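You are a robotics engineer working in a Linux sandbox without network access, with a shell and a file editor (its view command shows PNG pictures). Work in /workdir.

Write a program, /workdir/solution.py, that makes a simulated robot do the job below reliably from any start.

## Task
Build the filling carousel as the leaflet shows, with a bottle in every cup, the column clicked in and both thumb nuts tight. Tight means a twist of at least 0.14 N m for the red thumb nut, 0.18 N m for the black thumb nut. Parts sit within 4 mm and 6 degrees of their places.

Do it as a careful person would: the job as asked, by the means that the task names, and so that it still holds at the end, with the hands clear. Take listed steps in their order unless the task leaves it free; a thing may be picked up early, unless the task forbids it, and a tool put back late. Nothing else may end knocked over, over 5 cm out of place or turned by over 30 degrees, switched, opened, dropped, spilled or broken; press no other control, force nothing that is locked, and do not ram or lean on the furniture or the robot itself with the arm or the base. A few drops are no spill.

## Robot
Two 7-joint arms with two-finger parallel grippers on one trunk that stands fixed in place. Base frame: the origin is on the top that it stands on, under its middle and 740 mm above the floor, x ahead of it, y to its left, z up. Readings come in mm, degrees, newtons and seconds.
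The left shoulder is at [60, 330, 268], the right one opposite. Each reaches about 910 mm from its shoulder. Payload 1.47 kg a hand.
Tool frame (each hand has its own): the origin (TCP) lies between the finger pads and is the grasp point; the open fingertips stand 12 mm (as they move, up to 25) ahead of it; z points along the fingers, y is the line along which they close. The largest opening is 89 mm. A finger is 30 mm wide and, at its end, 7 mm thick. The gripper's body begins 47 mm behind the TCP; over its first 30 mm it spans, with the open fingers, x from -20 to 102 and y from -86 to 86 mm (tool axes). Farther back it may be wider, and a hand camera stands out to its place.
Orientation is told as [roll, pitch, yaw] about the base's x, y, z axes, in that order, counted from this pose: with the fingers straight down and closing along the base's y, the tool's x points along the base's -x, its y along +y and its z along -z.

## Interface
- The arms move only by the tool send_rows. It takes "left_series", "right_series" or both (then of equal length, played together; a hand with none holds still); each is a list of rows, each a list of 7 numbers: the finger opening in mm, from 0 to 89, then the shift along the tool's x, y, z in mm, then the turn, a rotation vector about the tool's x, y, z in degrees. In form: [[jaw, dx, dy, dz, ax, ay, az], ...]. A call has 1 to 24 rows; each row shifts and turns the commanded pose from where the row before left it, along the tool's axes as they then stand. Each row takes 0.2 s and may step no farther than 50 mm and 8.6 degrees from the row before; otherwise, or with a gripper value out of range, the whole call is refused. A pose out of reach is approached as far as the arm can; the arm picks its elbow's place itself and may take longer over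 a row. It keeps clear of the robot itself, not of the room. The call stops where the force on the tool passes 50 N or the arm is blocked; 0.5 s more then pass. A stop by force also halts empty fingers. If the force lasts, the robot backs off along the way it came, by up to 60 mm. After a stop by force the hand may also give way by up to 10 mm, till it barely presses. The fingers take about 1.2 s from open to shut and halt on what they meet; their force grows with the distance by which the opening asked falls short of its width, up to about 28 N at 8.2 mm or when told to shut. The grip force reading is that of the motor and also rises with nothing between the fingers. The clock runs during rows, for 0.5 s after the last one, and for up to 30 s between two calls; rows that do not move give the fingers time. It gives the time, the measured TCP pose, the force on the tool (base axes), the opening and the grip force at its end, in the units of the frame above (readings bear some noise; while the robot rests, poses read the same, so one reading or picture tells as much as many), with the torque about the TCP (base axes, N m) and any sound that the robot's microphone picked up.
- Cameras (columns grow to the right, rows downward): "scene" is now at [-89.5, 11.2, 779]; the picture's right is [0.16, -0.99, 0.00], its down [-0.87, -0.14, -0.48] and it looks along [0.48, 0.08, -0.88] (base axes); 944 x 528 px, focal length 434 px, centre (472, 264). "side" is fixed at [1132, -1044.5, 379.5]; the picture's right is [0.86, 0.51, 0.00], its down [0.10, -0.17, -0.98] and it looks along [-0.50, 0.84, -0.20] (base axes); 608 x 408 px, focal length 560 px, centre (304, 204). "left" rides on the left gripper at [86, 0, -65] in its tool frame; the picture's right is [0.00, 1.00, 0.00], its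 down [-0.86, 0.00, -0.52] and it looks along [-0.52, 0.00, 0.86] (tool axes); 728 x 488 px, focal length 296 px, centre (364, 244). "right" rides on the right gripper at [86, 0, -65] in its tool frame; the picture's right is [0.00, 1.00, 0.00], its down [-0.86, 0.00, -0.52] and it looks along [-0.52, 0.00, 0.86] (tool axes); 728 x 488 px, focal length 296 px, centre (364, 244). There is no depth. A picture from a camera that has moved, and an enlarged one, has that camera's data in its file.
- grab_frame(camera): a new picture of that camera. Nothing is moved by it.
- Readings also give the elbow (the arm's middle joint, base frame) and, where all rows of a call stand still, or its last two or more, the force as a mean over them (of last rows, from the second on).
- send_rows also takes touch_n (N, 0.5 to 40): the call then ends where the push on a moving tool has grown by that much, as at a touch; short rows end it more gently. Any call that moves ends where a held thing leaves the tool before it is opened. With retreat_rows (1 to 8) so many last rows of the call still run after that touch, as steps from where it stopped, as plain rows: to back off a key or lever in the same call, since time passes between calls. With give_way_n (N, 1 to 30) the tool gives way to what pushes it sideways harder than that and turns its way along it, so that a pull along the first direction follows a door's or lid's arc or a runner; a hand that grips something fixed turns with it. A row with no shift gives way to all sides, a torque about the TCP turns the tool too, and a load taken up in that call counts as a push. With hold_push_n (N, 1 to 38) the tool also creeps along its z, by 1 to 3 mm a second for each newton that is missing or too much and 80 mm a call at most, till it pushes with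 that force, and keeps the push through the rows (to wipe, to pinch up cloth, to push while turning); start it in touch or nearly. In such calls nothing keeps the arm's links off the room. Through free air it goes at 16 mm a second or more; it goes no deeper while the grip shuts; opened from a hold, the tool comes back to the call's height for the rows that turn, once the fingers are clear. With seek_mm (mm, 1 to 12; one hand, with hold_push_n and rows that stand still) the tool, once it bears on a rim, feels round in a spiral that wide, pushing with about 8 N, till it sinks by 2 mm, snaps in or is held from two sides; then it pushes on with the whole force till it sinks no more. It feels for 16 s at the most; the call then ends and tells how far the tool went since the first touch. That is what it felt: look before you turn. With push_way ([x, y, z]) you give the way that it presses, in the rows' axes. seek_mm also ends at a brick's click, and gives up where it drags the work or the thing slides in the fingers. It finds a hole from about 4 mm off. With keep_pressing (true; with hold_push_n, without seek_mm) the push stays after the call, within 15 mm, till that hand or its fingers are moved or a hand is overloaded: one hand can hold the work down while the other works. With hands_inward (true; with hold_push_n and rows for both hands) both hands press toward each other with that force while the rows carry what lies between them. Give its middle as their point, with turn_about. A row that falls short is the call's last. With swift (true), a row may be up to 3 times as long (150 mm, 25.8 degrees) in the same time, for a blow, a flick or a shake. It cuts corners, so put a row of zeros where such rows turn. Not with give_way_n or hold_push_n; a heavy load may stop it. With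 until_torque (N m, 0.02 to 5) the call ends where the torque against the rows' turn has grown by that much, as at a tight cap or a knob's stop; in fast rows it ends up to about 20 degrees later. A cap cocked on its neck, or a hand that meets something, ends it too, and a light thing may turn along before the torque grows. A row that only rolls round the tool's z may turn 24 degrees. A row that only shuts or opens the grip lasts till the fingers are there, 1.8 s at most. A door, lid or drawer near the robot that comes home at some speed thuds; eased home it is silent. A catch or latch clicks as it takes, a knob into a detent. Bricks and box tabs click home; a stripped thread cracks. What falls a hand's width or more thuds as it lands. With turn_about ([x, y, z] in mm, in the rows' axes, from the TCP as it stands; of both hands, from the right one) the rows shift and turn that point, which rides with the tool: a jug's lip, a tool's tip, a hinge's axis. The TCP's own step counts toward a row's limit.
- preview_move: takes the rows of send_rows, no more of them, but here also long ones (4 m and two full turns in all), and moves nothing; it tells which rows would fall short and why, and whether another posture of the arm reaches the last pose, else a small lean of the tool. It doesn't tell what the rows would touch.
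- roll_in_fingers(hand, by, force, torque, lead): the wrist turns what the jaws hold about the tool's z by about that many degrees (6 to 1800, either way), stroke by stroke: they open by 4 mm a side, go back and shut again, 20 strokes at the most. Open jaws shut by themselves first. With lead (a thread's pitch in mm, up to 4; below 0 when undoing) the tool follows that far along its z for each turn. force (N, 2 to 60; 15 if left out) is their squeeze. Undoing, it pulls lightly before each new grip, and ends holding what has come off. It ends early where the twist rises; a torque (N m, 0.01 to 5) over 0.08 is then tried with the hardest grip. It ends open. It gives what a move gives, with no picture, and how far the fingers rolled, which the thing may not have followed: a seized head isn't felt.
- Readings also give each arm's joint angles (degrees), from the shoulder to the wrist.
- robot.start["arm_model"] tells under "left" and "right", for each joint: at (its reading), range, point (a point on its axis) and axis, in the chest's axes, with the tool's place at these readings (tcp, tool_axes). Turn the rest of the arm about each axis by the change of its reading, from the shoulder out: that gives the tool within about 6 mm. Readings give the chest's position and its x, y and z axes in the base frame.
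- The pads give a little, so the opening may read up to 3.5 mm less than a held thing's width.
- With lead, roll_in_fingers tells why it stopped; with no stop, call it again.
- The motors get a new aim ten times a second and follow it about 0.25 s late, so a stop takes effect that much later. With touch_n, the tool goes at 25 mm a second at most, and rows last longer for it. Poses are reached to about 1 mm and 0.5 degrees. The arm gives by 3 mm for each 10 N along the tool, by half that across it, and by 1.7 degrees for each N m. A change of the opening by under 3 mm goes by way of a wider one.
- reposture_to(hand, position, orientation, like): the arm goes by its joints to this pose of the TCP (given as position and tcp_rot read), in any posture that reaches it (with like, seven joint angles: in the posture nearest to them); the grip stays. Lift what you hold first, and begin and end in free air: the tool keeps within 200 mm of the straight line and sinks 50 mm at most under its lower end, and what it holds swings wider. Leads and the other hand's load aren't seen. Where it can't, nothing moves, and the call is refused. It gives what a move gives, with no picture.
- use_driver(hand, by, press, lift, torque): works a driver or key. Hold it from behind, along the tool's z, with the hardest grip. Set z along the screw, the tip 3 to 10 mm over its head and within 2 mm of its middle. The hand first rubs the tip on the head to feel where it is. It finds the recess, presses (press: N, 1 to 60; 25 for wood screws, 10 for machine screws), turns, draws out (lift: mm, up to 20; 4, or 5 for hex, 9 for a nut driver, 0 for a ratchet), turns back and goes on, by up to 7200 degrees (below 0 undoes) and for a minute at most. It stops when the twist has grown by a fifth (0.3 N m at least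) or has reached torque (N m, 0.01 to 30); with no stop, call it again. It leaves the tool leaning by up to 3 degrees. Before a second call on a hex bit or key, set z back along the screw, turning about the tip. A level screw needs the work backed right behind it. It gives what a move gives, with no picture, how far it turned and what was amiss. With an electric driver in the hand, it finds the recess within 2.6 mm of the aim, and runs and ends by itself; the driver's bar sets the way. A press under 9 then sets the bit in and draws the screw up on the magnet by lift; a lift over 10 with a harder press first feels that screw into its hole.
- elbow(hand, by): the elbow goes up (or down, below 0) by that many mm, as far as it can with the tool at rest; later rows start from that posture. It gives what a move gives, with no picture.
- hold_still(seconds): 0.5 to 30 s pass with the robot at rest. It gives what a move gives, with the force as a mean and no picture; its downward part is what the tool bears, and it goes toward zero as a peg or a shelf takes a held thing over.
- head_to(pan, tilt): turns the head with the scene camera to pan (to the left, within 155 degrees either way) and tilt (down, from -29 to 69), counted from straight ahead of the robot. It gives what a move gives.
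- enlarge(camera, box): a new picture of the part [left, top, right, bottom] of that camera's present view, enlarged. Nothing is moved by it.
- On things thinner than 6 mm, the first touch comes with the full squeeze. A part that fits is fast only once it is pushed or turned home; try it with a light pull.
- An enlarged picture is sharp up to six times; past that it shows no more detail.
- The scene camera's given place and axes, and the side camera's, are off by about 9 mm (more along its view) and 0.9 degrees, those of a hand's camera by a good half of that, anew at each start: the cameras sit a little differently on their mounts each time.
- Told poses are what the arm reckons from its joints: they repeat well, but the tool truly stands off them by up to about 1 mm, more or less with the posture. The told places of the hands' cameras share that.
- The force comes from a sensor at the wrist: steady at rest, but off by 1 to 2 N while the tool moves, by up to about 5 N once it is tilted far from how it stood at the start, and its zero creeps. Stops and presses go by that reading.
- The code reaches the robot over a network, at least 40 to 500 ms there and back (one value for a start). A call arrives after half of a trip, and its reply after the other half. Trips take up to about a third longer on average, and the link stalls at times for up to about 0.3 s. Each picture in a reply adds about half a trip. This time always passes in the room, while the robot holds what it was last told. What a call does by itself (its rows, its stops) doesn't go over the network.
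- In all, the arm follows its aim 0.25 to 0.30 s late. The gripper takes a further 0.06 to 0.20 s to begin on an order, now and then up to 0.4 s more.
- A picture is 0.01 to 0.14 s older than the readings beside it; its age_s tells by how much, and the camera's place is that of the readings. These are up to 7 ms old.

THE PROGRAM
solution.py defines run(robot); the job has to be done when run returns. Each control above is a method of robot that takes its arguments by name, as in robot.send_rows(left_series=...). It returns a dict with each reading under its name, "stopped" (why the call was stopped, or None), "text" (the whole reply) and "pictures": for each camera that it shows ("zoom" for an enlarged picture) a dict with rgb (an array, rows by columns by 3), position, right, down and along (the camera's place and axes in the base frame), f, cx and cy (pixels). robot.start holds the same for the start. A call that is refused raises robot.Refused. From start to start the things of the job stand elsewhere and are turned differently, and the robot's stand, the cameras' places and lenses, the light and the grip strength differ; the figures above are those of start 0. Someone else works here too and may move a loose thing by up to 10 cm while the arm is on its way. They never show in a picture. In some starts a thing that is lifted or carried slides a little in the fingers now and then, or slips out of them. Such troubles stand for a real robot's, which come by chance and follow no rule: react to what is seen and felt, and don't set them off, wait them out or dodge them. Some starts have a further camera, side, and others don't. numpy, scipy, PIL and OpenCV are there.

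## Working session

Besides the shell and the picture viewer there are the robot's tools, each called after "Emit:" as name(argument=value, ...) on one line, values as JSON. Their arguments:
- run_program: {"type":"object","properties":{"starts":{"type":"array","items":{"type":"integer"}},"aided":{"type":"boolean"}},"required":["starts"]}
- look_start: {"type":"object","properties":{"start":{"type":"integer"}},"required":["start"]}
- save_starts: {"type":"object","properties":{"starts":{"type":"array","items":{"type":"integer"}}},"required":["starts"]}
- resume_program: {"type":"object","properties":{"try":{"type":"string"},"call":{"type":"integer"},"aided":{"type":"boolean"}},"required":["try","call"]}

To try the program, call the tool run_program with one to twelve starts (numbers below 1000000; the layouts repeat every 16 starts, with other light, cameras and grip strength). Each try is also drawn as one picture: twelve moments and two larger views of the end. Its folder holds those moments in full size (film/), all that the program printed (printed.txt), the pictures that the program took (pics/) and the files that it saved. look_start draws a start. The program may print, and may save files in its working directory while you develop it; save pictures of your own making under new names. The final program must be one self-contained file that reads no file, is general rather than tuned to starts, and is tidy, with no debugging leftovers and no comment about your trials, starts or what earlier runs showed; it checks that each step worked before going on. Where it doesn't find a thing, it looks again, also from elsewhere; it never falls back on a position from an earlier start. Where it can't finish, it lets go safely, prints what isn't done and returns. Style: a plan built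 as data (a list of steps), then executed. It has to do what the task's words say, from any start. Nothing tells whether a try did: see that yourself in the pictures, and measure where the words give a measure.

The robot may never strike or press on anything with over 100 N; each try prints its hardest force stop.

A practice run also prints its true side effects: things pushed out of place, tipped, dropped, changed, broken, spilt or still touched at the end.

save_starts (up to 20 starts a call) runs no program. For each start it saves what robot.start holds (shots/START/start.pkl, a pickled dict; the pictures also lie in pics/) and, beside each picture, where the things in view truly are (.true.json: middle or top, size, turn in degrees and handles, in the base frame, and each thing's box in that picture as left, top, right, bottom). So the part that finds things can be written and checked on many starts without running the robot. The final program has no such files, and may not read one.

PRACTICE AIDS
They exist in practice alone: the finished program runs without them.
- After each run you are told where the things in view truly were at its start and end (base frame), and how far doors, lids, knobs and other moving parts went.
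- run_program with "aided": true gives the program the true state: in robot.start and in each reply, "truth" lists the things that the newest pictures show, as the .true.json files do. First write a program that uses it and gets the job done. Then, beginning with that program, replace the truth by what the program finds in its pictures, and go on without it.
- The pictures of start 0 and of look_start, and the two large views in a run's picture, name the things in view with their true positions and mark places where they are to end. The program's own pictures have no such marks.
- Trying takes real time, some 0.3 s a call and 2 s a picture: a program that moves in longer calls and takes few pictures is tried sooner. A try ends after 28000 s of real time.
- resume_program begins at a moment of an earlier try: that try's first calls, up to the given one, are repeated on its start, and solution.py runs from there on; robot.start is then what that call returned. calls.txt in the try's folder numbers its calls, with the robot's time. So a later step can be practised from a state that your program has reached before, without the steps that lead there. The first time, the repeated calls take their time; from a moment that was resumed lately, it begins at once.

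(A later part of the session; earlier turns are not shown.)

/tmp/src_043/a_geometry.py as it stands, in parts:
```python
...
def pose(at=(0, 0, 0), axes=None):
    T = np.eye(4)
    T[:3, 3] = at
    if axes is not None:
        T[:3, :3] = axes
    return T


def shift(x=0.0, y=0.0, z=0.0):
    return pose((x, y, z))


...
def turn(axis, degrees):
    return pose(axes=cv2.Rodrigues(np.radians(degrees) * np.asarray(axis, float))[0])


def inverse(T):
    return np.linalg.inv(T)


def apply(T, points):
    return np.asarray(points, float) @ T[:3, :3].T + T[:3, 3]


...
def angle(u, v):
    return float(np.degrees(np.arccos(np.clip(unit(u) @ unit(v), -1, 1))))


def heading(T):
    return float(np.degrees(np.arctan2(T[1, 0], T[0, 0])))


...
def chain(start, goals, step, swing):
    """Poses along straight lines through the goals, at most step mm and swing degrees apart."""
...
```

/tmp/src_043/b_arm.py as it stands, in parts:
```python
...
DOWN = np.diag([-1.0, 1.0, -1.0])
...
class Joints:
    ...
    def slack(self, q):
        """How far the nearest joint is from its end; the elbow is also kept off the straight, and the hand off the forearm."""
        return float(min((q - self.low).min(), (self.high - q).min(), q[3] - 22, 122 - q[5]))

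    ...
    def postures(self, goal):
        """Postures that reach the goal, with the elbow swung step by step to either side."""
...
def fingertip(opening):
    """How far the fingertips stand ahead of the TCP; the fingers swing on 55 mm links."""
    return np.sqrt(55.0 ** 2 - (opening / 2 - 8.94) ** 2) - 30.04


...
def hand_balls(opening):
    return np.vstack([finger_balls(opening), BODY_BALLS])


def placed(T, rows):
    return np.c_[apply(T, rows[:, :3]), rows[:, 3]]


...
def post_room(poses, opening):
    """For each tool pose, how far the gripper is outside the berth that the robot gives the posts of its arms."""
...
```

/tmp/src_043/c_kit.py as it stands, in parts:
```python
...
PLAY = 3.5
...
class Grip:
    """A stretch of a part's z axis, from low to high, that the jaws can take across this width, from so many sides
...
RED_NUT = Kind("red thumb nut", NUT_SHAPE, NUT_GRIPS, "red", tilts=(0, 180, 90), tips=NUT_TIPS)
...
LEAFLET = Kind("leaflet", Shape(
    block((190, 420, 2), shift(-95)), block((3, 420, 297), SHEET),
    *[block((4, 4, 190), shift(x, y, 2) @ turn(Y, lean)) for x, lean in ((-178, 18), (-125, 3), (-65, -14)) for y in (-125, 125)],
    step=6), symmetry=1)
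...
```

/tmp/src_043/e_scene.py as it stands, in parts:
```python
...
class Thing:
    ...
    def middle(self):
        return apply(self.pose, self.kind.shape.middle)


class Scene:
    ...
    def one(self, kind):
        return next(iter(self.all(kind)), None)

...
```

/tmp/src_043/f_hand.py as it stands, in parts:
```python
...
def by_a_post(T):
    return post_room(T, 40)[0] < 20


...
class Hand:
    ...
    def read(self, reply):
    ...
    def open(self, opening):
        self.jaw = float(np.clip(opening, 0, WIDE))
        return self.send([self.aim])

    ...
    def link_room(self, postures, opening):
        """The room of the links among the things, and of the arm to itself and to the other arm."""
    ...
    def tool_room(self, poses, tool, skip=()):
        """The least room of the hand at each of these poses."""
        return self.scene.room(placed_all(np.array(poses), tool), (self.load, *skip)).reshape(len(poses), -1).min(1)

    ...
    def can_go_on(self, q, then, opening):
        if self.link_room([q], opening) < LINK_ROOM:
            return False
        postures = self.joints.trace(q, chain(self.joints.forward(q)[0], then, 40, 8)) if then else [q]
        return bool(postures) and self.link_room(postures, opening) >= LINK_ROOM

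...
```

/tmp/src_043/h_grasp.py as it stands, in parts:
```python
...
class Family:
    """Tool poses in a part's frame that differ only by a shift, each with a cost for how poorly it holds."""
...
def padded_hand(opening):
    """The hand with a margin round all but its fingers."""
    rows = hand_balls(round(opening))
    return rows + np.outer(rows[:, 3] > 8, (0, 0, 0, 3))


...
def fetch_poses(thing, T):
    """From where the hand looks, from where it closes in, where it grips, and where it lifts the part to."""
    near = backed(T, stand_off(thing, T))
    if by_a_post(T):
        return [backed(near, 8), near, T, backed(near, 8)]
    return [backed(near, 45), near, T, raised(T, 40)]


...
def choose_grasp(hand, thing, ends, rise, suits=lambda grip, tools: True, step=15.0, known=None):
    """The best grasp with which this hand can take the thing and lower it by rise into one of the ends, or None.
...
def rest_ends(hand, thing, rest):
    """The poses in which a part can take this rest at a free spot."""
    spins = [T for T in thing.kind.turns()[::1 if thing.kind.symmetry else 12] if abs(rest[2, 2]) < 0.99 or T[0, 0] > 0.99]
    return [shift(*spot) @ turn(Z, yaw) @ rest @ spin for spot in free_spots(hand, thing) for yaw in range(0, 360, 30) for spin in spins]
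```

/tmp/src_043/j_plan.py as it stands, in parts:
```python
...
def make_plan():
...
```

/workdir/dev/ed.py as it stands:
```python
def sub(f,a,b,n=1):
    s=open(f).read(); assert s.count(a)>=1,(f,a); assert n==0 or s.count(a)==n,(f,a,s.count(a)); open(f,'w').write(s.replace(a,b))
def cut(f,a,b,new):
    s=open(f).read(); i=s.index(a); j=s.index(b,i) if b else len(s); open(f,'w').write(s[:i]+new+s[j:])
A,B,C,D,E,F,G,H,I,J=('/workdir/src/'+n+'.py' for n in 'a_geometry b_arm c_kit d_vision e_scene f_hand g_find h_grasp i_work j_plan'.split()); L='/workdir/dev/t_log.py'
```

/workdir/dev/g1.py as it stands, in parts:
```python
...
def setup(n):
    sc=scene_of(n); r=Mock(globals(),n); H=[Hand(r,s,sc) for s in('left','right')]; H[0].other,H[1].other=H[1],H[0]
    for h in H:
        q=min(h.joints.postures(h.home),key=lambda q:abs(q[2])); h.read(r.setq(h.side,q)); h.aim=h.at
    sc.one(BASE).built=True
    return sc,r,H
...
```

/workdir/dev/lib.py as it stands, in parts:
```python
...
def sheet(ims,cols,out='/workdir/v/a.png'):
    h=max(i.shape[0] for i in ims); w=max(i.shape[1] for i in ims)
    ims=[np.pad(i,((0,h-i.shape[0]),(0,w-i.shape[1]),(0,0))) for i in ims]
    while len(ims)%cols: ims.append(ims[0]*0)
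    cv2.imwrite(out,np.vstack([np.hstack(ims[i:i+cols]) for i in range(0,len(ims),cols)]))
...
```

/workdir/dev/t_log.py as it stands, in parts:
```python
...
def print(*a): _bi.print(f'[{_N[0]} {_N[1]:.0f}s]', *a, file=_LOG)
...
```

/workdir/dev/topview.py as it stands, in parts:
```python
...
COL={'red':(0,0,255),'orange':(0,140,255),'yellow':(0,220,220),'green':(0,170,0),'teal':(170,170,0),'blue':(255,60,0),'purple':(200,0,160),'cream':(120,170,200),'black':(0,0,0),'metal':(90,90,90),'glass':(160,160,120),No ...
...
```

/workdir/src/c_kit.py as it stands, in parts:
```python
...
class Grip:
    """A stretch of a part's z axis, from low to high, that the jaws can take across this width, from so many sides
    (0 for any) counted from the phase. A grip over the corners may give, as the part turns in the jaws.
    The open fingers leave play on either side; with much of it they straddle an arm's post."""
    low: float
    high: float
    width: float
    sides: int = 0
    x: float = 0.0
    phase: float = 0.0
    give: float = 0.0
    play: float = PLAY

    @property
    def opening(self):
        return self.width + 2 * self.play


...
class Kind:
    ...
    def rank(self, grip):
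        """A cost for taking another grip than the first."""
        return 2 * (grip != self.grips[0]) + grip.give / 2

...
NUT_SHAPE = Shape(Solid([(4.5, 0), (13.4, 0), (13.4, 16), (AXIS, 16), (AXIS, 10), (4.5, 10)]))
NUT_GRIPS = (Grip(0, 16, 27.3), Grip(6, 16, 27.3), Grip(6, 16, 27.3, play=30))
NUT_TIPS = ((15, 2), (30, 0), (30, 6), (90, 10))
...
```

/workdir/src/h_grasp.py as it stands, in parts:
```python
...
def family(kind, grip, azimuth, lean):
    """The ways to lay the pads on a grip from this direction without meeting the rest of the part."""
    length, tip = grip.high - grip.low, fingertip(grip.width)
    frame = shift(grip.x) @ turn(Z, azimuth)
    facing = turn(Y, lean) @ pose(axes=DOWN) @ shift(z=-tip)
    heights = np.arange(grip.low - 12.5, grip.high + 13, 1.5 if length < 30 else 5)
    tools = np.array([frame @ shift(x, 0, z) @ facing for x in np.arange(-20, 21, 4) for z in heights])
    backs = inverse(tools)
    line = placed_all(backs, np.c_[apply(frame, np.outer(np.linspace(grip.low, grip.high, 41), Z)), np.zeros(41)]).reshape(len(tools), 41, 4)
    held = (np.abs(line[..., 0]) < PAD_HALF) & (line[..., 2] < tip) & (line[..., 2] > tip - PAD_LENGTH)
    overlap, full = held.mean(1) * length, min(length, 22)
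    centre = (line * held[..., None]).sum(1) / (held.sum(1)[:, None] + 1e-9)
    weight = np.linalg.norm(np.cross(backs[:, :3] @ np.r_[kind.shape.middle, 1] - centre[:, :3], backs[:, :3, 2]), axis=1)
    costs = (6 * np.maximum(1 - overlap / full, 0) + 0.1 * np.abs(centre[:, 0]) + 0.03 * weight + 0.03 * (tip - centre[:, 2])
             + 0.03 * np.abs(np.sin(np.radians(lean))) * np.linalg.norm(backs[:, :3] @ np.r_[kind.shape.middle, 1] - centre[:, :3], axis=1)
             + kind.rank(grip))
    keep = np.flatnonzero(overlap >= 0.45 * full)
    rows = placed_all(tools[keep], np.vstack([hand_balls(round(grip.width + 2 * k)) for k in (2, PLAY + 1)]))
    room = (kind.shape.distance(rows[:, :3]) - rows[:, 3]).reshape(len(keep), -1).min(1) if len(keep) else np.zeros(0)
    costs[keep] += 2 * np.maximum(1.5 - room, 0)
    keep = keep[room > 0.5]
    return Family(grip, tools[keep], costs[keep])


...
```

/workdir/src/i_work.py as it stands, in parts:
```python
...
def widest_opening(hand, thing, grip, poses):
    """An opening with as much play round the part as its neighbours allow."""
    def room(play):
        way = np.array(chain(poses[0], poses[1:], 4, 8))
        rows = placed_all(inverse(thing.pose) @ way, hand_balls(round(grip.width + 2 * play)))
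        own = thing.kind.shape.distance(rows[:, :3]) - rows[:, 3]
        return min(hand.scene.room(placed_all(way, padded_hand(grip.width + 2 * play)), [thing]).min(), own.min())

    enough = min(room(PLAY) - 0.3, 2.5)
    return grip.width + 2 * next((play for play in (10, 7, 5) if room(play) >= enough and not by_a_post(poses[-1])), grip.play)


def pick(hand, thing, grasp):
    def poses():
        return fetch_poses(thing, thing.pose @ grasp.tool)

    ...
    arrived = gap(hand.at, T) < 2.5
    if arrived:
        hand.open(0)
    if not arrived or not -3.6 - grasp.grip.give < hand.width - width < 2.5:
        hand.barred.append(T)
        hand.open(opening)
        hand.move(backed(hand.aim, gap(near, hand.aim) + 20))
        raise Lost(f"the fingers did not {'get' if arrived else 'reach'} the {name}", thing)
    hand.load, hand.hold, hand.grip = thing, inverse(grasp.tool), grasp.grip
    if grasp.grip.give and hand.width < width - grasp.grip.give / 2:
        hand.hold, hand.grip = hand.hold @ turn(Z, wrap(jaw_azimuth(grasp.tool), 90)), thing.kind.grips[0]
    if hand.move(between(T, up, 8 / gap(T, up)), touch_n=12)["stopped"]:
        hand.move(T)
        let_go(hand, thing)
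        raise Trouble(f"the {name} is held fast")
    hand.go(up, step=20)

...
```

```bash
cd /workdir; cat dev/lib.py | head -80; cat dev/topview.py | head -60; cat dev/g9.py; cat dev/mock.py
```

```text
import glob,pickle,sys,time,json,os
for f in sorted(glob.glob('/workdir/src/*.py')): exec(compile(open(f).read(),f,'exec'))
np.set_printoptions(precision=2,suppress=True,linewidth=170)
def overlay(v,items,k=1.0,crop=None,flip=None,r=0.7):
    """items: (shape,T[,label]); crop: (centre3d,half mm)"""
    im=v.rgb[...,::-1].copy()
    if crop is not None:
        m=v.project(np.array(crop[0],float)); h=crop[1]*v.scale(np.array(crop[0],float)); size=(crop[2],)*2; k=crop[2]/2/h; A=np.array([[k,0,crop[2]/2-k*m[0]],[0,k,crop[2]/2-k*m[1]]])
    else: A=np.array([[k,0,(k-1)/2],[0,k,(k-1)/2]]); size=tuple((v.size*k).astype(int))
    flip=v.camera.name!='scene' if flip is None else flip
    if flip: A=-A; A[:,2]+=np.array(size)-1
    im=cv2.warpAffine(im,A,size,flags=cv2.INTER_CUBIC)
    for it in items:
        _,u,_,_=seen_edges(v,it[0],it[1]); u=u@A[:,:2].T+A[:,2]
        for q in u: cv2.circle(im,tuple(np.round(q*16).astype(int)),int(16*r),(0,0,255),-1,cv2.LINE_AA,4)
        if len(it)>2 and len(u): cv2.putText(im,it[2],(int(u[:,0].min()),int(u[:,1].min())-2),0,0.4,(0,255,255),1)
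    return im
def sheet(ims,cols,out='/workdir/v/a.png'):
    h=max(i.shape[0] for i in ims); w=max(i.shape[1] for i in ims)
    ims=[np.pad(i,((0,h-i.shape[0]),(0,w-i.shape[1]),(0,0))) for i in ims]
    while len(ims)%cols: ims.append(ims[0]*0)
    cv2.imwrite(out,np.vstack([np.hstack(ims[i:i+cols]) for i in range(0,len(ims),cols)]))
def truth(n):
    T=[]
    for f in sorted(glob.glob(f'/workdir/shots/{n%16}/pics/*.true.json')):
        for t in json.load(open(f))['things']:
            if not any(t['name']==s['name'] and t['centre']==s['centre'] for s in T): T.append(t)
    return T
def load(n,mounts=True):
    d=pickle.load(open(f'/workdir/data/s{n}.pkl','rb')); cams={k:Camera(k) for k in('left','right','scene')}
    if mounts:
        m=pickle.load(open('/workdir/data/mounts.pkl','rb'))[n]
        for k in('left','right'): cams[k].mount=m[k][0]
        d['base']=m['right'][1]
    vs=[]
    for side,tag,p,b in d.pop('pics'):
        v=View(p,cams[side],b); v.tag=tag; v.side=side; vs.append(v)
    spots = grid((280, -250), (620, 250), 5)
    for k in('left','right'): cams[k].white=np.median(np.vstack([lookup(v.smooth, v.project(spots[v.shows(spots)])) for v in vs if v.side==k and v.tag=='base']),axis=0)
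    return vs,d
def rect(v,z,c,half,k=6,T=np.eye(4),grid=10):
    xs=np.arange(-half[0]*k,half[0]*k)/k+c[0]; ys=-np.arange(-half[1]*k,half[1]*k)/k+c[1]
    G=np.stack([*np.meshgrid(xs,ys),np.full((len(ys),len(xs)),z)],-1)
    im=cv2.remap(v.rgb[...,::-1].copy(),v.project(apply(T,G)).astype(np.float32),None,cv2.INTER_CUBIC)
    if grid:
      for g in range(int(np.ceil(xs[0]/grid))*grid,int(xs[-1])+1,grid):
        x=int(round((g-xs[0])*k)); im[::6,x:x+1]=(0,0,255); cv2.putText(im,str(g),(x+1,10),0,0.35,(0,255,255),1)
      for g in range(int(np.ceil(ys[-1]/grid))*grid,int(ys[0])+1,grid):
        y=int(round((ys[0]-g)*k)); im[y:y+1,::6]=(0,0,255); cv2.putText(im,str(g),(0,y-1),0,0.35,(0,255,255),1)
    return im
def pfit(views,make,par,T,free,dof=(1,1,0,0,0,1),ranges=(3,1.5,0.8,0.6)):
    from scipy.spatial import cKDTree
    par=dict(par); dof=np.flatnonzero(dof)
    for rng in ranges:
      for it in range(2):
        S=make(par); Sd={n:make({**par,n:par[n]+0.3}) for n in free}; rows=[];res=[];ws=[]
        for v in views:
            eye=apply(inverse(T),v.eye); P,u,n,_=seen_edges(v,S,T)
            if len(P)<8: continue
            px=float(v.scale(apply(T,S.middle))); off,cl=v.edges_across(u,n,max(1.5,rng*px)); sc=cl*np.exp(-(off/max(1.5,rng*px))**2); k=sc.argmax(1); i=np.arange(len(k)); off=off[i,k]; ok=cl[i,k]>0.3; J=[]
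            Pa,Ta=S.edges(eye); Tn=Ta[cKDTree(Pa).query(P)[1]]
            for d in dof: J.append(((v.project(apply(nudge(T,np.eye(6)[d]*0.01),P))-u)*n).sum(1)/0.01)
            for nm in free:
                P2,T2=Sd[nm].edges(eye); _,i=cKDTree(np.c_[P2,T2*3]).query(np.c_[P,Tn*3]); d=P2[i]-P; d-=T2[i]*(d*T2[i]).sum(1)[:,None]
                d[np.linalg.norm(d,axis=1)>0.55]=0
                J.append(((v.project(apply(T,P+d))-u)*n).sum(1)/0.3)
            rows.append(np.array(J).T[ok]/px); res.append(off[ok]/px)
        J=np.vstack(rows); r=np.concatenate(res); x=np.zeros(J.shape[1])
        for k in range(6):
            w=1/(1+((r-J@x)/(rng*0.35))**2)**2; x=np.linalg.solve(J.T@(J*w[:,None])+0.05*np.eye(len(x)),J.T@(w*r))
        st=np.zeros(6); st[dof]=x[:len(dof)]; T=nudge(T,st)
        for i,nm in enumerate(free): par[nm]+=x[len(dof)+i]
    print({k:round(float(par[k]),1) for k in free},'T',np.round(T[:3,3],1),round(heading(T),2),'med',round(float(np.median(abs(r))),2))
    return par,T
KINDS={k.name:k for k in (*PARTS,BASE,LEAFLET,UNSEEN)}
def view(run,n):
    """logged view n of a run -> view, scene, record"""
    d=pickle.load(open(f'/workdir/runs/{run}/views/{n}.pkl','rb')); cam=Camera(d['side']); cam.mount=d['mount']; cam.white=d['white']; A=d['told']
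    v=View(dict(rgb=cv2.imread(f'/workdir/runs/{run}/views/{n}.png')[...,::-1].copy(),f=d['f'],cx=d['centre'][0]+.5,cy=d['centre'][1]+.5,right=A[:3,0],down=A[:3,1],along=A[:3,2],position=A[:3,3]),cam,d['blockers'])
    sc=Scene(); sc.things=[Thing(TRAYS[k] if isinstance(k,int) else KINDS[k],T,b) for k,T,b in d['things']]
exec(open('/workdir/dev/lib.py').read())
def scene_of(n):
    s=Scene()
    for k,T in pickle.load(open(f'/workdir/data/scene{n}.pkl','rb')): s.things.append(Thing(TRAYS[k] if isinstance(k,int) else KINDS[k],T))
    return s
COL={'red':(0,0,255),'orange':(0,140,255),'yellow':(0,220,220),'green':(0,170,0),'teal':(170,170,0),'blue':(255,60,0),'purple':(200,0,160),'cream':(120,170,200),'black':(0,0,0),'metal':(90,90,90),'glass':(160,160,120),None:(200,200,200)}
def top(s,k=0.4,label=''):
    im=np.full((int(700*k),int(1240*k),3),255,np.uint8)
    f=lambda P:np.c_[(620-P[:,1])*k,(680-P[:,0])*k].astype(int)
    for t in s.things:
        for u in f(apply(t.pose,t.kind.shape.skin)): cv2.circle(im,tuple(u),0,COL[t.kind.colour],-1)
    for y in (330,-330): cv2.circle(im,tuple(f(np.array([[60,y]]))[0]),int(54*k),(0,0,0),1)
    cv2.putText(im,label,(3,14),0,0.5,(0,0,0),1); im[-1]=0; im[:,-1]=0
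    return im
if __name__=='__main__': sheet([top(scene_of(n),label=str(n)) for n in range(16)],4)
# random shoves of nuts toward the robot: g9.py seed n
import sys; _a=sys.argv; sys.argv=['x']; __name__='x'
exec(open('/workdir/dev/g1.py').read())
rng=np.random.default_rng(int(_a[1])); C=[(0,RED_NUT),(1,RED_NUT),(4,BLACK_NUT),(5,BLACK_NUT),(6,RED_NUT),(7,RED_NUT),(7,BLACK_NUT),(9,RED_NUT),(9,BLACK_NUT),(10,RED_NUT),(14,RED_NUT)]
cases=eval(_a[3]) if len(_a)>3 else None
for k in range(int(_a[2])):
    n,kind=cases[k][:2] if cases else C[(k+5*int(_a[1]))%len(C)]; sc,r,H=setup(n); t=sc.one(kind); p0=t.middle[:2]
    for st in make_plan():
        if st.kind is kind: break
        u=max(sc.loose(st.kind),key=lambda t:t.middle[0]); u.pose=sc.one(st.onto).pose@st.seat; u.built=True
    while True:
        a=np.radians(rng.uniform(150,215)); p=np.array(cases[k][2]) if cases else p0+rng.uniform(65,100)*np.array([np.cos(a),np.sin(a)])
        if cases or np.hypot(p[0]-60,p[1]+330)>61 and sc.point_room(np.array([[*p,2.]]),[t],False)[0]>18: break
    t.pose=shift(*p,0); t0=time.time(); g=None
    for h in sorted(H,key=lambda h:-h.sign*t.middle[1]):
        g=choose_grasp(h,t,rest_ends(h,t,np.eye(4)),10,step=5)
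        if g: break
    print(n,kind.name[:3],p.round(),'d',round(np.hypot(p[0]-60,p[1]+330)),g and (desc(h,t,g),g.grip.low,g.grip.play,round(heading(pose(axes=(t.pose@g.tool)[:3,[2,0,1]]*-1)))),round(time.time()-t0),'s',flush=True)
# kinematic stand-in for the robot, for dry runs of the motion code
import pickle,numpy as np
class Mock:
    class Refused(Exception): pass
    def __init__(s,G,n):
        s.G=G; s.start=pickle.load(open(f'/workdir/shots/{n}/start.pkl','rb')); s.d=dict(s.start); s.K={h:G['Joints'](s.start,h) for h in('left','right')}; s.calls=0; s.log=[]
    def setq(s,h,q):
        T=s.K[h].forward(q)[0]; s.d[h+'_joint angles']=list(q); s.d[h+'_position']=list(T[:3,3]); s.d[h+'_tcp_rot']=list(s.G['tool_rot'](T)); s.calls+=1; return dict(s.d,stopped=None)
    def send_rows(s,left_series=None,right_series=None,**k):
        h='left' if left_series else 'right'; q=np.array(s.d[h+'_joint angles']); T=s.K[h].forward(q)[0]
        for r in left_series or right_series:
            assert np.linalg.norm(r[1:4])<=50 and (np.linalg.norm(r[4:])<=8.6),r
            T=s.G['nudge'](T,np.array(r[1:])); q=s.K[h].solve(T,q); s.d[h+'_width']=r[0]
        s.log.append(('rows',h,len(left_series or right_series),np.round(q).tolist())); return s.setq(h,q)
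    def reposture_to(s,hand,position,orientation,like):
        s.log.append(('rep',hand,np.round(position).tolist(),np.round(like).tolist())); return s.setq(hand,s.K[hand].solve(s.G['tool_pose'](position,orientation),like))
    def preview_move(s,**k): return dict(text='')
    def grab_frame(s,camera): return dict(s.d,stopped=None)
    def enlarge(s,camera,box): return dict(s.d,pictures=dict(zoom=s.d["pictures"][camera]))
    def head_to(s,**k): return dict(s.d,stopped=None)
_S=np.array([[-2.3,20.6,27.5,23.2,24],[-1.5,54.5,-37.3,24.3,2.8],[0.3,-1.7,-97.3,73.9,-26.9],[83,-9.1,-51.2,14.5,27.8],[0.9,67.8,-53.2,20,9.9]])
def _preview(s,left_series=None,right_series=None):
    G=s.G; h='left' if left_series else 'right'; T=s.K[h].forward(np.array(s.d[h+'_joint angles']))[0]; jaw=s.d[h+'_width']; s.previews=getattr(s,'previews',0)+1
    bad=False
    for r in left_series or right_series:
        T=G['nudge'](T,np.array(r[1:])); last=G['post_room'](T,jaw)[0]<1; bad|=last
    return dict(text='fall short'*int(bad)+' no clear posture'*int(last))
Mock.preview_move=_preview
```

```bash
cd /workdir; for r in runs/0*; do f=$r/log.txt; [ -f $f ] || continue; n=$(grep -c survey $f); [ $n -gt 0 ] || continue; echo "$(basename $r) L$(( ${r##*start} % 16 )) $(grep -h -B0 -A0 'not where it was\|slipped\|lies otherwise' $f | cut -d']' -f2 | cut -c1-60 | uniq | head -4| tr '\n' ';') $(grep -h '^\[.*stock' $f | head -2 | sed 's/.*new //; s/missing.*//' | tr '\n' ' ') $(tail -2 $f | head -1 | cut -d']' -f2 | cut -c1-40)"; done | cut -c1-330; cat dev/g1.py
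```

```text
013_start3 L3    short -1.7
016_start0 L0  red thumb nut: the red thumb nut is not where it was; [('red thumb nut', [68.0, -243.0, 8.0], 0)]    not done: ['red thumb nut', 'index pin'
016_start15 L15    not done: ['bottle', 'column', 'spacer 
016_start2 L2  thrust ring: the thrust ring slipped out of the fingers; [('thrust ring', [377.0, -326.0, 15.0], 0)]    not done: ['bottle', 'column', 'spacer 
016_start7 L7  [('red thumb nut', [158.0, -265.0, 8.0], 0)]  [('red thumb nut', [158.0, -265.0, 8.0], 0)]    not done: ['spacer tube', 'funnel arm',
019_start2 L2  funnel arm: the funnel arm slipped out of the fingers;--; funnel arm: the funnel arm slipped out of the fingers;--; [('funnel arm', [550.0, 68.0, 16.0], 0)]  [('funnel arm', [521.0, 47.0, 31.0], 9)]    Not done: funnel arm, black thumb nut, 
019_start7 L7  bottle: the bottle slipped out of the fingers; [('bottle', [463.0, 385.0, 21.0], 90)]    Not done: black thumb nut, funnel, stra
022_start10 L10  bottle: the bottle is not where it was;--; funnel arm: the funnel arm lies otherwise than it seemed;--; [('thrust ring', [417.0, -243.0, 16.0], 0)]  [('turntable', [513.0, -383.0, 27.0], 0)]    Not done: funnel arm, black thumb nut, 
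022_start4 L4    The carousel is built.
023_start16 L0  [('red thumb nut', [129.0, -210.0, 8.0], 0)]    Not done: red thumb nut, index pin, bot
023_start31 L15  thrust ring: the thrust ring slipped out of the fingers; [('thrust ring', [370.0, -325.0, 16.0], 0)]    Not done: spacer tube, funnel arm, blac
026_start16 L0  column: the column lies otherwise than it seemed;--; column: the column lies otherwise than it seemed;   The carousel is built.
026_start31 L15    Not done: index pin, bottle, bottle, bo
027_start17 L1  red thumb nut: the red thumb nut is not where it was; [('red thumb nut', [115.0, -302.0, 8.0], 0)]  [('red thumb nut', [115.0, -302.0, 8.0], 0), ('bottle', [256.0, -215.0, 29.0], 151)]    Not done: red thumb nut, index pin, bot
027_start47 L15  [('spacer tube', [111.0, -217.0, 35.0], 0)]  [('spacer tube', [111.0, -217.0, 35.0], 0)]    Not done: spacer tube, funnel arm, blac
030_start18 L2    The carousel is built.
030_start21 L5  black thumb nut: the black thumb nut is not where it was; [('black thumb nut', [71.0, -223.0, 8.0], 0)]  [('black thumb nut', [71.0, -224.0, 8.0], 0)]    Not done: black thumb nut, funnel, stra
030_start23 L7  funnel: the funnel slipped out of the fingers; [('funnel', [375.0, 214.0, 33.0], 0)]    The carousel is built.
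030_start25 L9  red thumb nut: the red thumb nut is not where it was; [('red thumb nut', [89.0, -208.0, 8.0], 0)]  [('red thumb nut', [89.0, -209.0, 8.0], 0)]    Not done: red thumb nut, index pin, bot
033_start25 L9   
035_start19 L3    The carousel is built.
035_start22 L6    The carousel is built.
035_start24 L8    The carousel is built.
035_start26 L10    The carousel is built.
036_start28 L12    The carousel is built.
042_start33 L1  turntable: the turntable slipped out of the fingers;--; column: the column lies otherwise than it seemed;--; [('turntable', [505.0, -285.0, 34.0], 6)]  [('funnel', [507.0, 292.0, 24.0], 76)]    The carousel is built.
042_start43 L11    The carousel is built.
042_start45 L13    The carousel is built.
042_start46 L14  bottle: the bottle is not where it was; [('bottle', [346.0, -265.0, 44.0], 0)]    Not done: bottle, bottle
043_start48 L0    The carousel is built.
043_start53 L5    The carousel is built.
043_start57 L9  [('funnel arm', [376.0, 412.0, 22.0], 0)]    The carousel is built.
043_start62 L14  funnel arm: the funnel arm lies otherwise than it seemed;--; funnel arm: the funnel arm lies otherwise than it seemed;--; [('black thumb nut', [399.0, -211.0, 12.0], 0)]    The carousel is built.
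044_start210 L2    The carousel is built.
044_start212 L4    The carousel is built.
044_start215 L7  black thumb nut: the black thumb nut slipped out of the fin; [('black thumb nut', [223.0, -235.0, 8.0], 0)]    The carousel is built.
044_start223 L15  black thumb nut: the black thumb nut is not where it was; [('black thumb nut', [436.0, -178.0, 12.0], 0)]    The carousel is built.
exec(open('/workdir/dev/topview.py').read().split("if __name__")[0])
sys.path.insert(0,'/workdir/dev'); from mock import Mock
def setup(n):
    sc=scene_of(n); r=Mock(globals(),n); H=[Hand(r,s,sc) for s in('left','right')]; H[0].other,H[1].other=H[1],H[0]
    for h in H:
        q=min(h.joints.postures(h.home),key=lambda q:abs(q[2])); h.read(r.setq(h.side,q)); h.aim=h.at
    sc.one(BASE).built=True
    return sc,r,H
def desc(h,t,g):
    tip=apply(g.tool,fingertip(g.grip.width)*Z)
    return f"{h.side[0]} c{g.cost:.1f} w{g.grip.width:.0f} l{angle((t.pose@g.tool)[:3,2],-Z):.0f} tip{np.hypot(*tip[:2]):.0f},{tip[2]:.1f}"
if __name__=='__main__':
  for n in map(int,sys.argv[1:]):
    sc,r,H=setup(n); out=[]
    for st in make_plan():
        k=st.kind; t=max(sc.loose(k),key=lambda t:t.middle[0]); t0=time.time(); g=None
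        for h in sorted(H,key=lambda h:-h.sign*t.middle[1]):
            g=choose_grasp(h,t,seat_poses(sc,st),st.rise,st.suits)
            if g: break
        if g:
            h.load,h.hold,h.grip=t,inverse(g.tool),g.grip
            if choose_end(h,seat_poses(sc,st),st.rise) is None: out.append(k.name+' NO END')
            h.load=None
            if g.cost>6 and k is not COLUMN: out.append(k.name+' '+desc(h,t,g))
        else:
            o=f"{k.name} aside {t.middle.round()} "
            for rest,h in itertools.product(sorted(k.rests(),key=lambda r:-r[2,2]),sorted(H,key=lambda h:-h.sign*t.middle[1])):
                g=choose_grasp(h,t,rest_ends(h,t,rest),10,step=5); spot=list(free_spots(h,t))
                if g: o+=desc(h,t,g)+f' to {spot} t{angle(rest[:3,2],Z):.0f}'; break
            out.append(o+f" {time.time()-t0:.0f}s")
        t.pose=sc.one(st.onto).pose@st.seat; t.built=True
    print(n,' | '.join(out),flush=True)
```

```bash
cd /workdir; cat > /tmp/tv.py <<'EOF'
import sys; _a=sys.argv; sys.argv=['x']; __name__='x'
exec(open('/workdir/dev/g1.py').read())
ims=[]
for n,p in ((1,(115,-302)),(10,(130,-303)),(0,(68,-243)),(7,(100,-260))):
    sc,r,H=setup(n); k=2.0; im=np.full((int(300*k),int(360*k),3),255,np.uint8)
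    f=lambda P:np.c_[(-120-P[:,1])*k,(280-P[:,0])*k].astype(int)
    for t in sc.things:
        P=apply(t.pose,t.kind.shape.skin)
        for u,z in zip(f(P),P[:,2]): cv2.circle(im,tuple(u),1,COL[t.kind.colour] if t.kind.colour else (200-min(z,200),200,200-min(z,200)/2),-1)
    cv2.circle(im,tuple(f(np.array([[60,-330]]))[0]),int(46*k),(0,0,0),1)
    cv2.circle(im,tuple(f(np.array([p]))[0]),int(13.4*k),(0,0,255),2)
    cv2.putText(im,str(n),(3,14),0,0.5,(0,0,0),1); ims.append(im); print(n, sc.one(LEAFLET).pose[:3,3], heading(sc.one(LEAFLET).pose))
sheet(ims,2)
EOF
OMP_NUM_THREADS=1 python3 /tmp/tv.py
```

```text
1 [264.81 -61.46   0.49] 1.229446158205915
10 [266.23 -60.61   0.85] 1.073773211793185
0 [257.87  39.44  -1.62] -0.5315254513586619
7 [260.62  37.43   0.3 ] -0.15608853817971471
```

View /workdir/v/a.png

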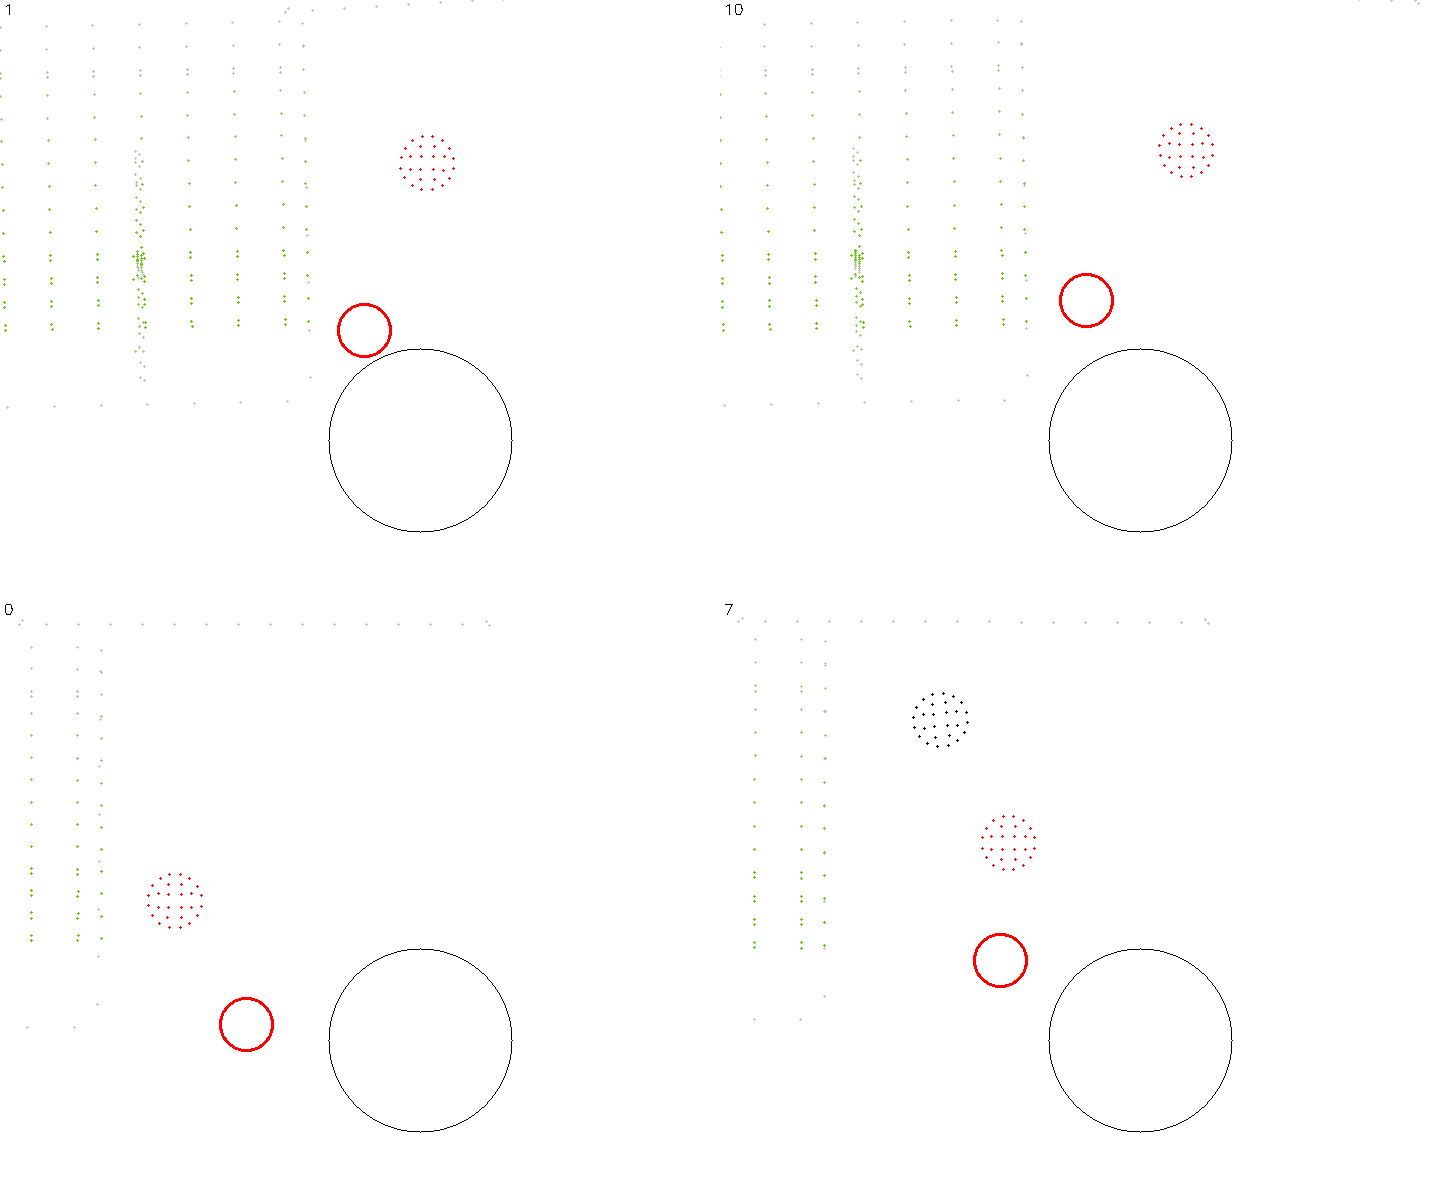

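```bash
cd /workdir; rm -rf /tmp/src_044; cp -r src /tmp/src_044; python3 - <<'EOF'
exec(open('/workdir/dev/ed.py').read())
sub(C, """    The open fingers leave play on either side; with much of it they straddle an arm's post.\"\"\"""",
 """    The open fingers leave play on either side. With much of it they straddle an arm's post, and may stand
    aside of the part, which they then sweep to their middle.\"\"\"""")
sub(C, "    play: float = PLAY\n", "    play: float = PLAY\n    aside: float = 0.0\n")
sub(C, "        return 2 * (grip != self.grips[0]) + grip.give / 2", "        return 2 * (grip != self.grips[0]) + grip.give / 2 + abs(grip.aside) / 3")
sub(C, "Grip(6, 16, 27.3, play=30))", "*[Grip(6, 16, 27.3, play=30.5, aside=aside) for aside in (0, -14, 14, -27, 27)])")
sub(H, "    return Family(grip, tools[keep], costs[keep])", "    return Family(grip, tools[keep] @ shift(y=grip.aside), costs[keep])")
sub(I, "if room(play) >= enough and not by_a_post(poses[-1])), grip.play)", "if play > grip.play and room(play) >= enough and not by_a_post(poses[-1])), grip.play)")
sub(I, "thing, inverse(grasp.tool), grasp.grip", "thing, shift(y=grasp.grip.aside) @ inverse(grasp.tool), grasp.grip")
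EOF
sed -i 's/g.grip.low,g.grip.play,/g.grip.low,g.grip.play,g.grip.aside,/' dev/g9.py
export OMP_NUM_THREADS=1; (timeout 550 python3 dev/g9.py 0 4 '[(1,RED_NUT,(115,-302)),(10,RED_NUT,(130,-303)),(1,RED_NUT,(140,-305)),(10,RED_NUT,(122,-301))]' &  timeout 550 python3 dev/g9.py 0 5 '[(7,RED_NUT,(100,-260)),(7,RED_NUT,(85,-262)),(0,RED_NUT,(62,-255)),(0,RED_NUT,(105,-280)),(5,BLACK_NUT,(70,-250))]'; wait)
```

```text
1 red [ 115 -302] d 62 None 13 s
7 red [ 100 -260] d 81 ('r c30.4 w27 l30 tip27,8.5', 6, 30.5, 27, 35) 17 s
10 red [ 130 -303] d 75 None 16 s
7 red [  85 -262] d 72 None 20 s
1 red [ 140 -305] d 84 None 24 s
0 red [  62 -255] d 75 ('r c26.8 w27 l35 tip27,10.0', 6, 30.5, -27, 95) 24 s
10 red [ 122 -301] d 68 None 12 s
0 red [ 105 -280] d 67 ('r c25.4 w27 l40 tip15,11.5', 6, 30.5, 14, 35) 7 s
5 bla [  70 -250] d 81 None 52 s
```

```bash
cd /workdir; cat > dev/g10.py <<'EOF'
# continuous search: how much room is there for a hand on a nut at this spot?  g10.py '[(n,(x,y)),..]'
import sys; _a=sys.argv; sys.argv=['x']; __name__='x'
exec(open('/workdir/dev/g1.py').read())
from scipy.optimize import differential_evolution as de
for n,p in eval(_a[1]):
    sc,r,H=setup(n); t=sc.one(RED_NUT)
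    for st in make_plan()[:2]:
        u=sc.one(st.kind); u.pose=sc.one(st.onto).pose@st.seat; u.built=True
    t.pose=shift(*p,0); tip=fingertip(27.3)
    def build(v):
        az,lean,x,z,af,op,roll=v
        T0=t.pose@turn(Z,az)@shift(x,0,z)@turn(X,roll)@turn(Y,lean)@pose(axes=DOWN)@shift(z=-tip)
        return T0, T0@shift(y=af*((op-27.3)/2-3))
    def parts(v):
        T0,T=build(v); op=v[5]
        line=apply(inverse(T0)@t.pose,np.outer(np.linspace(0,16,33),Z)); m=np.minimum(np.minimum(13-np.abs(line[:,0]),tip-line[:,2]),line[:,2]-tip+32)
        ov=np.sort(m)[-10]
        rows=np.vstack([padded_hand(op),padded_hand(28)[::2],padded_hand(45)[::3]])
        room=sc.room(placed(T,rows),[t]).min()
        return ov,room,post_room(T,op)[0]
    for lo,hi in ((-68,0),(0,68)):
      for rl in (0.01,):
        res=de(lambda v:-min(np.array(parts(v))+(1,0,0)),[(-180,180),(lo,hi),(-25,25),(-5,25),(-1,1),(34,88),(-rl,rl)],popsize=14,maxiter=70,seed=1,tol=1e-3,polish=False)
        T=build(res.x)[1]
        qs=[[ (round(h.link_room([q],res.x[5])),round(h.joints.slack(q))) for q in h.joints.postures(T)] for h in H]
        print(n,p,res.x.round(1),np.round(parts(res.x),1),'from az',round(heading(pose(axes=T[:3,[2,0,1]]*-1))),[max(q,default=None) for q in qs],flush=True)
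EOF
export OMP_NUM_THREADS=1; (timeout 550 python3 dev/g10.py '[(1,(115,-302)),(10,(130,-303)),(1,(140,-305))]' & timeout 550 python3 dev/g10.py '[(10,(122,-301)),(7,(85,-262)),(5,(70,-250))]'; wait)
```

```text
10 (122, -301) [175.7 -38.2  -1.5   9.3   1.   88.    0. ] [0.8 1.8 2. ] from az -4 [(-14, 23), (12, 12)]
1 (115, -302) [176.5 -39.6  -3.8   8.6   1.   87.8  -0. ] [-0.2  0.8  0.8] from az -4 [(-13, 24), (11, 12)]
10 (122, -301) [-18.   49.1   9.3   7.4   0.7  34.1  -0. ] [-4.3 -3.3 -3.3] from az -18 [None, (7, 20)]
1 (115, -302) [-15.   50.8  12.2   6.   -0.5  34.3  -0. ] [-6. -5. -5.] from az -15 [None, (5, 22)]
7 (85, -262) [-103.7  -38.7    8.1   12.7   -0.3   88.    -0. ] [4.1 5.1 5.1] from az 76 [(-46, 59), (-46, 13)]
10 (130, -303) [174.6 -37.4   3.1  10.5   1.   87.9   0. ] [2.7 3.1 3.2] from az -5 [(-24, 20), (13, 12)]
7 (85, -262) [89.1 59.9 -6.6 16.6  0.9 87.9 -0. ] [3.2 4.2 4.2] from az 89 [(-18, 34), (-5, 11)]
10 (130, -303) [-37.5  33.   12.    6.4   1.   58.1  -0. ] [-2.3 -1.2 -1.3] from az -37 [None, (-33, 10)]
5 (70, -250) [-97.6 -34.9   9.5  12.4   0.1  76.4  -0. ] [4.7 5.7 5.8] from az 82 [(-33, 62), (-33, 12)]
5 (70, -250) [88.7 54.9 -8.4 16.6  0.7 87.7  0. ] [4.  5.  5.3] from az 89 [(-20, 41), (-6, 11)]
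1 (140, -305) [150.1 -29.1  -5.8   7.8   0.   34.6   0. ] [0.4 1.4 1.4] from az -30 [None, (-42, 8)]
1 (140, -305) [-24.2  46.    0.8  10.9   1.   34.2  -0. ] [-0.2  0.8  0.8] from az -24 [None, (11, 16)]
```

```bash
cd /workdir; cat > /tmp/dbg.py <<'EOF'
import sys; _a=sys.argv; sys.argv=['x']; __name__='x'
exec(open('/workdir/dev/g1.py').read())
n,p=eval(_a[1])
sc,r,H=setup(n); t=sc.one(RED_NUT)
for st in make_plan()[:2]:
    u=sc.one(st.kind); u.pose=sc.one(st.onto).pose@st.seat; u.built=True
t.pose=shift(*p,0)
_fp=fetch_posture
def fetch_posture(hand,thing,grip,T):
    P=fetch_poses(thing,T); op=grip.opening
    tr=hand.tool_room(chain(P[0],P[1:],8,8),hand_balls(round(op)),[thing]).min()
    qs=hand.joints.postures(P[0]); ok=[q for q in qs if hand.can_go_on(q,P[1:],op)]
    q=_fp(hand,thing,grip,T)
    print(hand.side,grip.play,grip.aside,'slant',round(angle(T[:3,2],-Z)),'cam','up' if T[2,0]>0 else 'down','az',round(heading(pose(axes=T[:3,[2,0,1]]*-1))),'room',round(tr,1),'berth',post_room(T,op).round(1),post_room(P[0],op).round(1),'post',len(qs),len(ok),max([round(hand.link_room([q],op)) for q in qs],default=None),q is not None,flush=True)
    return q
h=H[1]; g=choose_grasp(h,t,rest_ends(h,t,np.eye(4)),10,step=5); print(g)
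EOF
export OMP_NUM_THREADS=1; for c in '(10,(130,-303))' '(1,(115,-302))' '(1,(140,-305))'; do echo $c; python3 /tmp/dbg.py "$c" | head -24; done
```

```text
(10,(130,-303))
right 30.5 27 slant 30 cam down az -5 room -11.4 berth [-2.6] [11.5] post 10 0 20 False
right 30.5 27 slant 35 cam down az -5 room -11.4 berth [2.7] [10.5] post 17 4 20 False
right 30.5 27 slant 35 cam down az -10 room -9.0 berth [-0.] [5.2] post 17 3 15 False
right 30.5 27 slant 35 cam down az -15 room -5.6 berth [-3.7] [-0.3] post 17 1 10 False
right 30.5 27 slant 40 cam down az -5 room -13.4 berth [5.8] [13.] post 17 7 20 False
right 30.5 27 slant 40 cam down az -10 room -9.6 berth [0.9] [7.8] post 17 7 18 False
right 30.5 27 slant 40 cam down az -15 room -5.8 berth [-3.9] [2.4] post 17 7 12 False
right 30.5 -27 slant 60 cam up az -5 room -13.8 berth [0.6] [20.1] post 10 4 20 False
right 30.5 -27 slant 60 cam up az -10 room -10.0 berth [-1.7] [16.4] post 10 4 20 False
None
(1,(115,-302))
right 30.5 27 slant 40 cam down az -5 room -7.8 berth [-3.5] [0.7] post 17 6 11 False
None
(1,(140,-305))
right 3.5 0.0 slant 30 cam down az -30 room 1.9 berth [-2.8] [-3.2] post 8 0 -31 False
right 3.5 0.0 slant 25 cam down az -30 room 1.5 berth [-3.7] [1.1] post 2 0 -38 False
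right 3.5 0.0 slant 30 cam down az -30 room 1.9 berth [-0.1] [-0.2] post 9 0 -21 False
right 3.5 0.0 slant 30 cam down az -35 room 1.9 berth [-3.8] [-2.5] post 8 0 -31 False
right 3.5 0.0 slant 35 cam down az -30 room 2.3 berth [-3.8] [-1.3] post 17 0 9 False
right 3.5 0.0 slant 50 cam up az -25 room 0.9 berth [-3.4] [9.] post 3 2 19 False
right 3.5 0.0 slant 50 cam up az -25 room 0.9 berth [-0.7] [11.] post 3 2 19 False
right 3.5 0.0 slant 50 cam up az -30 room 0.9 berth [-1.9] [8.6] post 3 2 19 False
right 3.5 0.0 slant 50 cam up az -35 room 0.9 berth [-3.] [6.1] post 0 0 None False
right 3.5 0.0 slant 50 cam up az -40 room 0.9 berth [-3.9] [3.4] post 2 1 13 False
right 30.5 27 slant 25 cam down az -10 room -10.2 berth [-0.9] [14.3] post 6 0 -11 False
right 30.5 27 slant 25 cam down az -5 room -11.6 berth [-2.2] [13.9] post 6 0 5 False
right 30.5 27 slant 25 cam down az -15 room -8.8 berth [-3.8] [11.] post 5 0 -29 False
right 30.5 27 slant 30 cam down az -10 room -12.6 berth [4.7] [15.2] post 17 0 18 False
right 30.5 27 slant 30 cam down az -15 room -8.6 berth [1.8] [9.6] post 12 0 13 False
right 30.5 27 slant 30 cam down az -5 room -12.4 berth [-0.6] [14.8] post 14 0 19 False
right 30.5 27 slant 30 cam down az -20 room -4.4 berth [-1.4] [3.8] post 10 0 -7 False
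right 30.5 27 slant 35 cam down az -10 room -13.6 berth [5.6] [11.4] post 17 4 19 False
right 30.5 27 slant 35 cam down az -5 room -15.2 berth [4.8] [14.3] post 17 4 19 False
right 30.5 27 slant 35 cam down az -15 room -8.8 berth [3.2] [8.5] post 17 3 19 False
right 30.5 27 slant 35 cam down az -20 room -3.0 berth [-2.] [2.6] post 17 2 13 False
right 30.5 27 slant 40 cam down az -5 room -14.6 berth [1.7] [11.9] post 17 7 19 False
right 30.5 27 slant 40 cam down az -10 room -13.4 berth [-1.9] [7.9] post 17 7 18 False
right 30.5 27 slant 40 cam down az -15 room -8.2 berth [-3.6] [5.3] post 17 7 15 FalseTraceback (most recent call last):
  File "/tmp/dbg.py", line 16, in <module>
    h=H[1]; g=choose_grasp(h,t,rest_ends(h,t,np.eye(4)),10,step=5); print(g)
              ~~~~~~~~~~~~^^^^^^^^^^^^^^^^^^^^^^^^^^^^^^^^^^^^^^^^
  File "/workdir/src/h_grasp.py", line 171, in choose_grasp
    best = best_of_family(hand, thing, group, starts, known[hand, direction], ends, rise, best)
  File "/workdir/src/h_grasp.py", line 185, in best_of_family
    if posture(i, k) is None:
       ~~~~~~~^^^^^^
  File "/workdir/src/h_grasp.py", line 178, in <lambda>
    posture = lru_cache(maxsize=None)(lambda i, k: fetch_posture(hand, thing, group.grip, starts[i] @ group.tools[k]))
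                                                   ~~~~~~~~~~~~~^^^^^^^^^^^^^^^^^^^^^^^^^^^^^^^^^^^^^^^^^^^^^^^^^^^^^
  File "/tmp/dbg.py", line 14, in fetch_posture
    print(hand.side,grip.play,grip.aside,'slant',round(angle(T[:3,2],-Z)),'cam','up' if T[2,0]>0 else 'down','az',round(heading(pose(axes=T[:3,[2,0,1]]*-1))),'room',round(tr,1),'berth',post_room(T,op).round(1),post_room(P[0],op).round(1),'post',len(qs),len(ok),max([round(hand.link_room([q],op)) for q in qs],default=None),q is not None,flush=True)
    ~~~~~^^^^^^^^^^^^^^^^^^^^^^^^^^^^^^^^^^^^^^^^^^^^^^^^^^^^^^^^^^^^^^^^^^^^^^^^^^^^^^^^^^^^^^^^^^^^^^^^^^^^^^^^^^^^^^^^^^^^^^^^^^^^^^^^^^^^^^^^^^^^^^^^^^^^^^^^^^^^^^^^^^^^^^^^^^^^^^^^^^^^^^^^^^^^^^^^^^^^^^^^^^^^^^^^^^^^^^^^^^^^^^^^^^^^^^^^^^^^^^^^^^^^^^^^^^^^^^^^^^^^^^^^^^^^^^^^^^^^^^^^^^^^^^^^^^^^^^^^^^^^^^^^^^^^^^^^^^^^^^^^^^^^^^^^^^^^^^^^^^^
BrokenPipeError: [Errno 32] Broken pipe
Exception ignored on flushing sys.stdout:
BrokenPipeError: [Errno 32] Broken pipe
```

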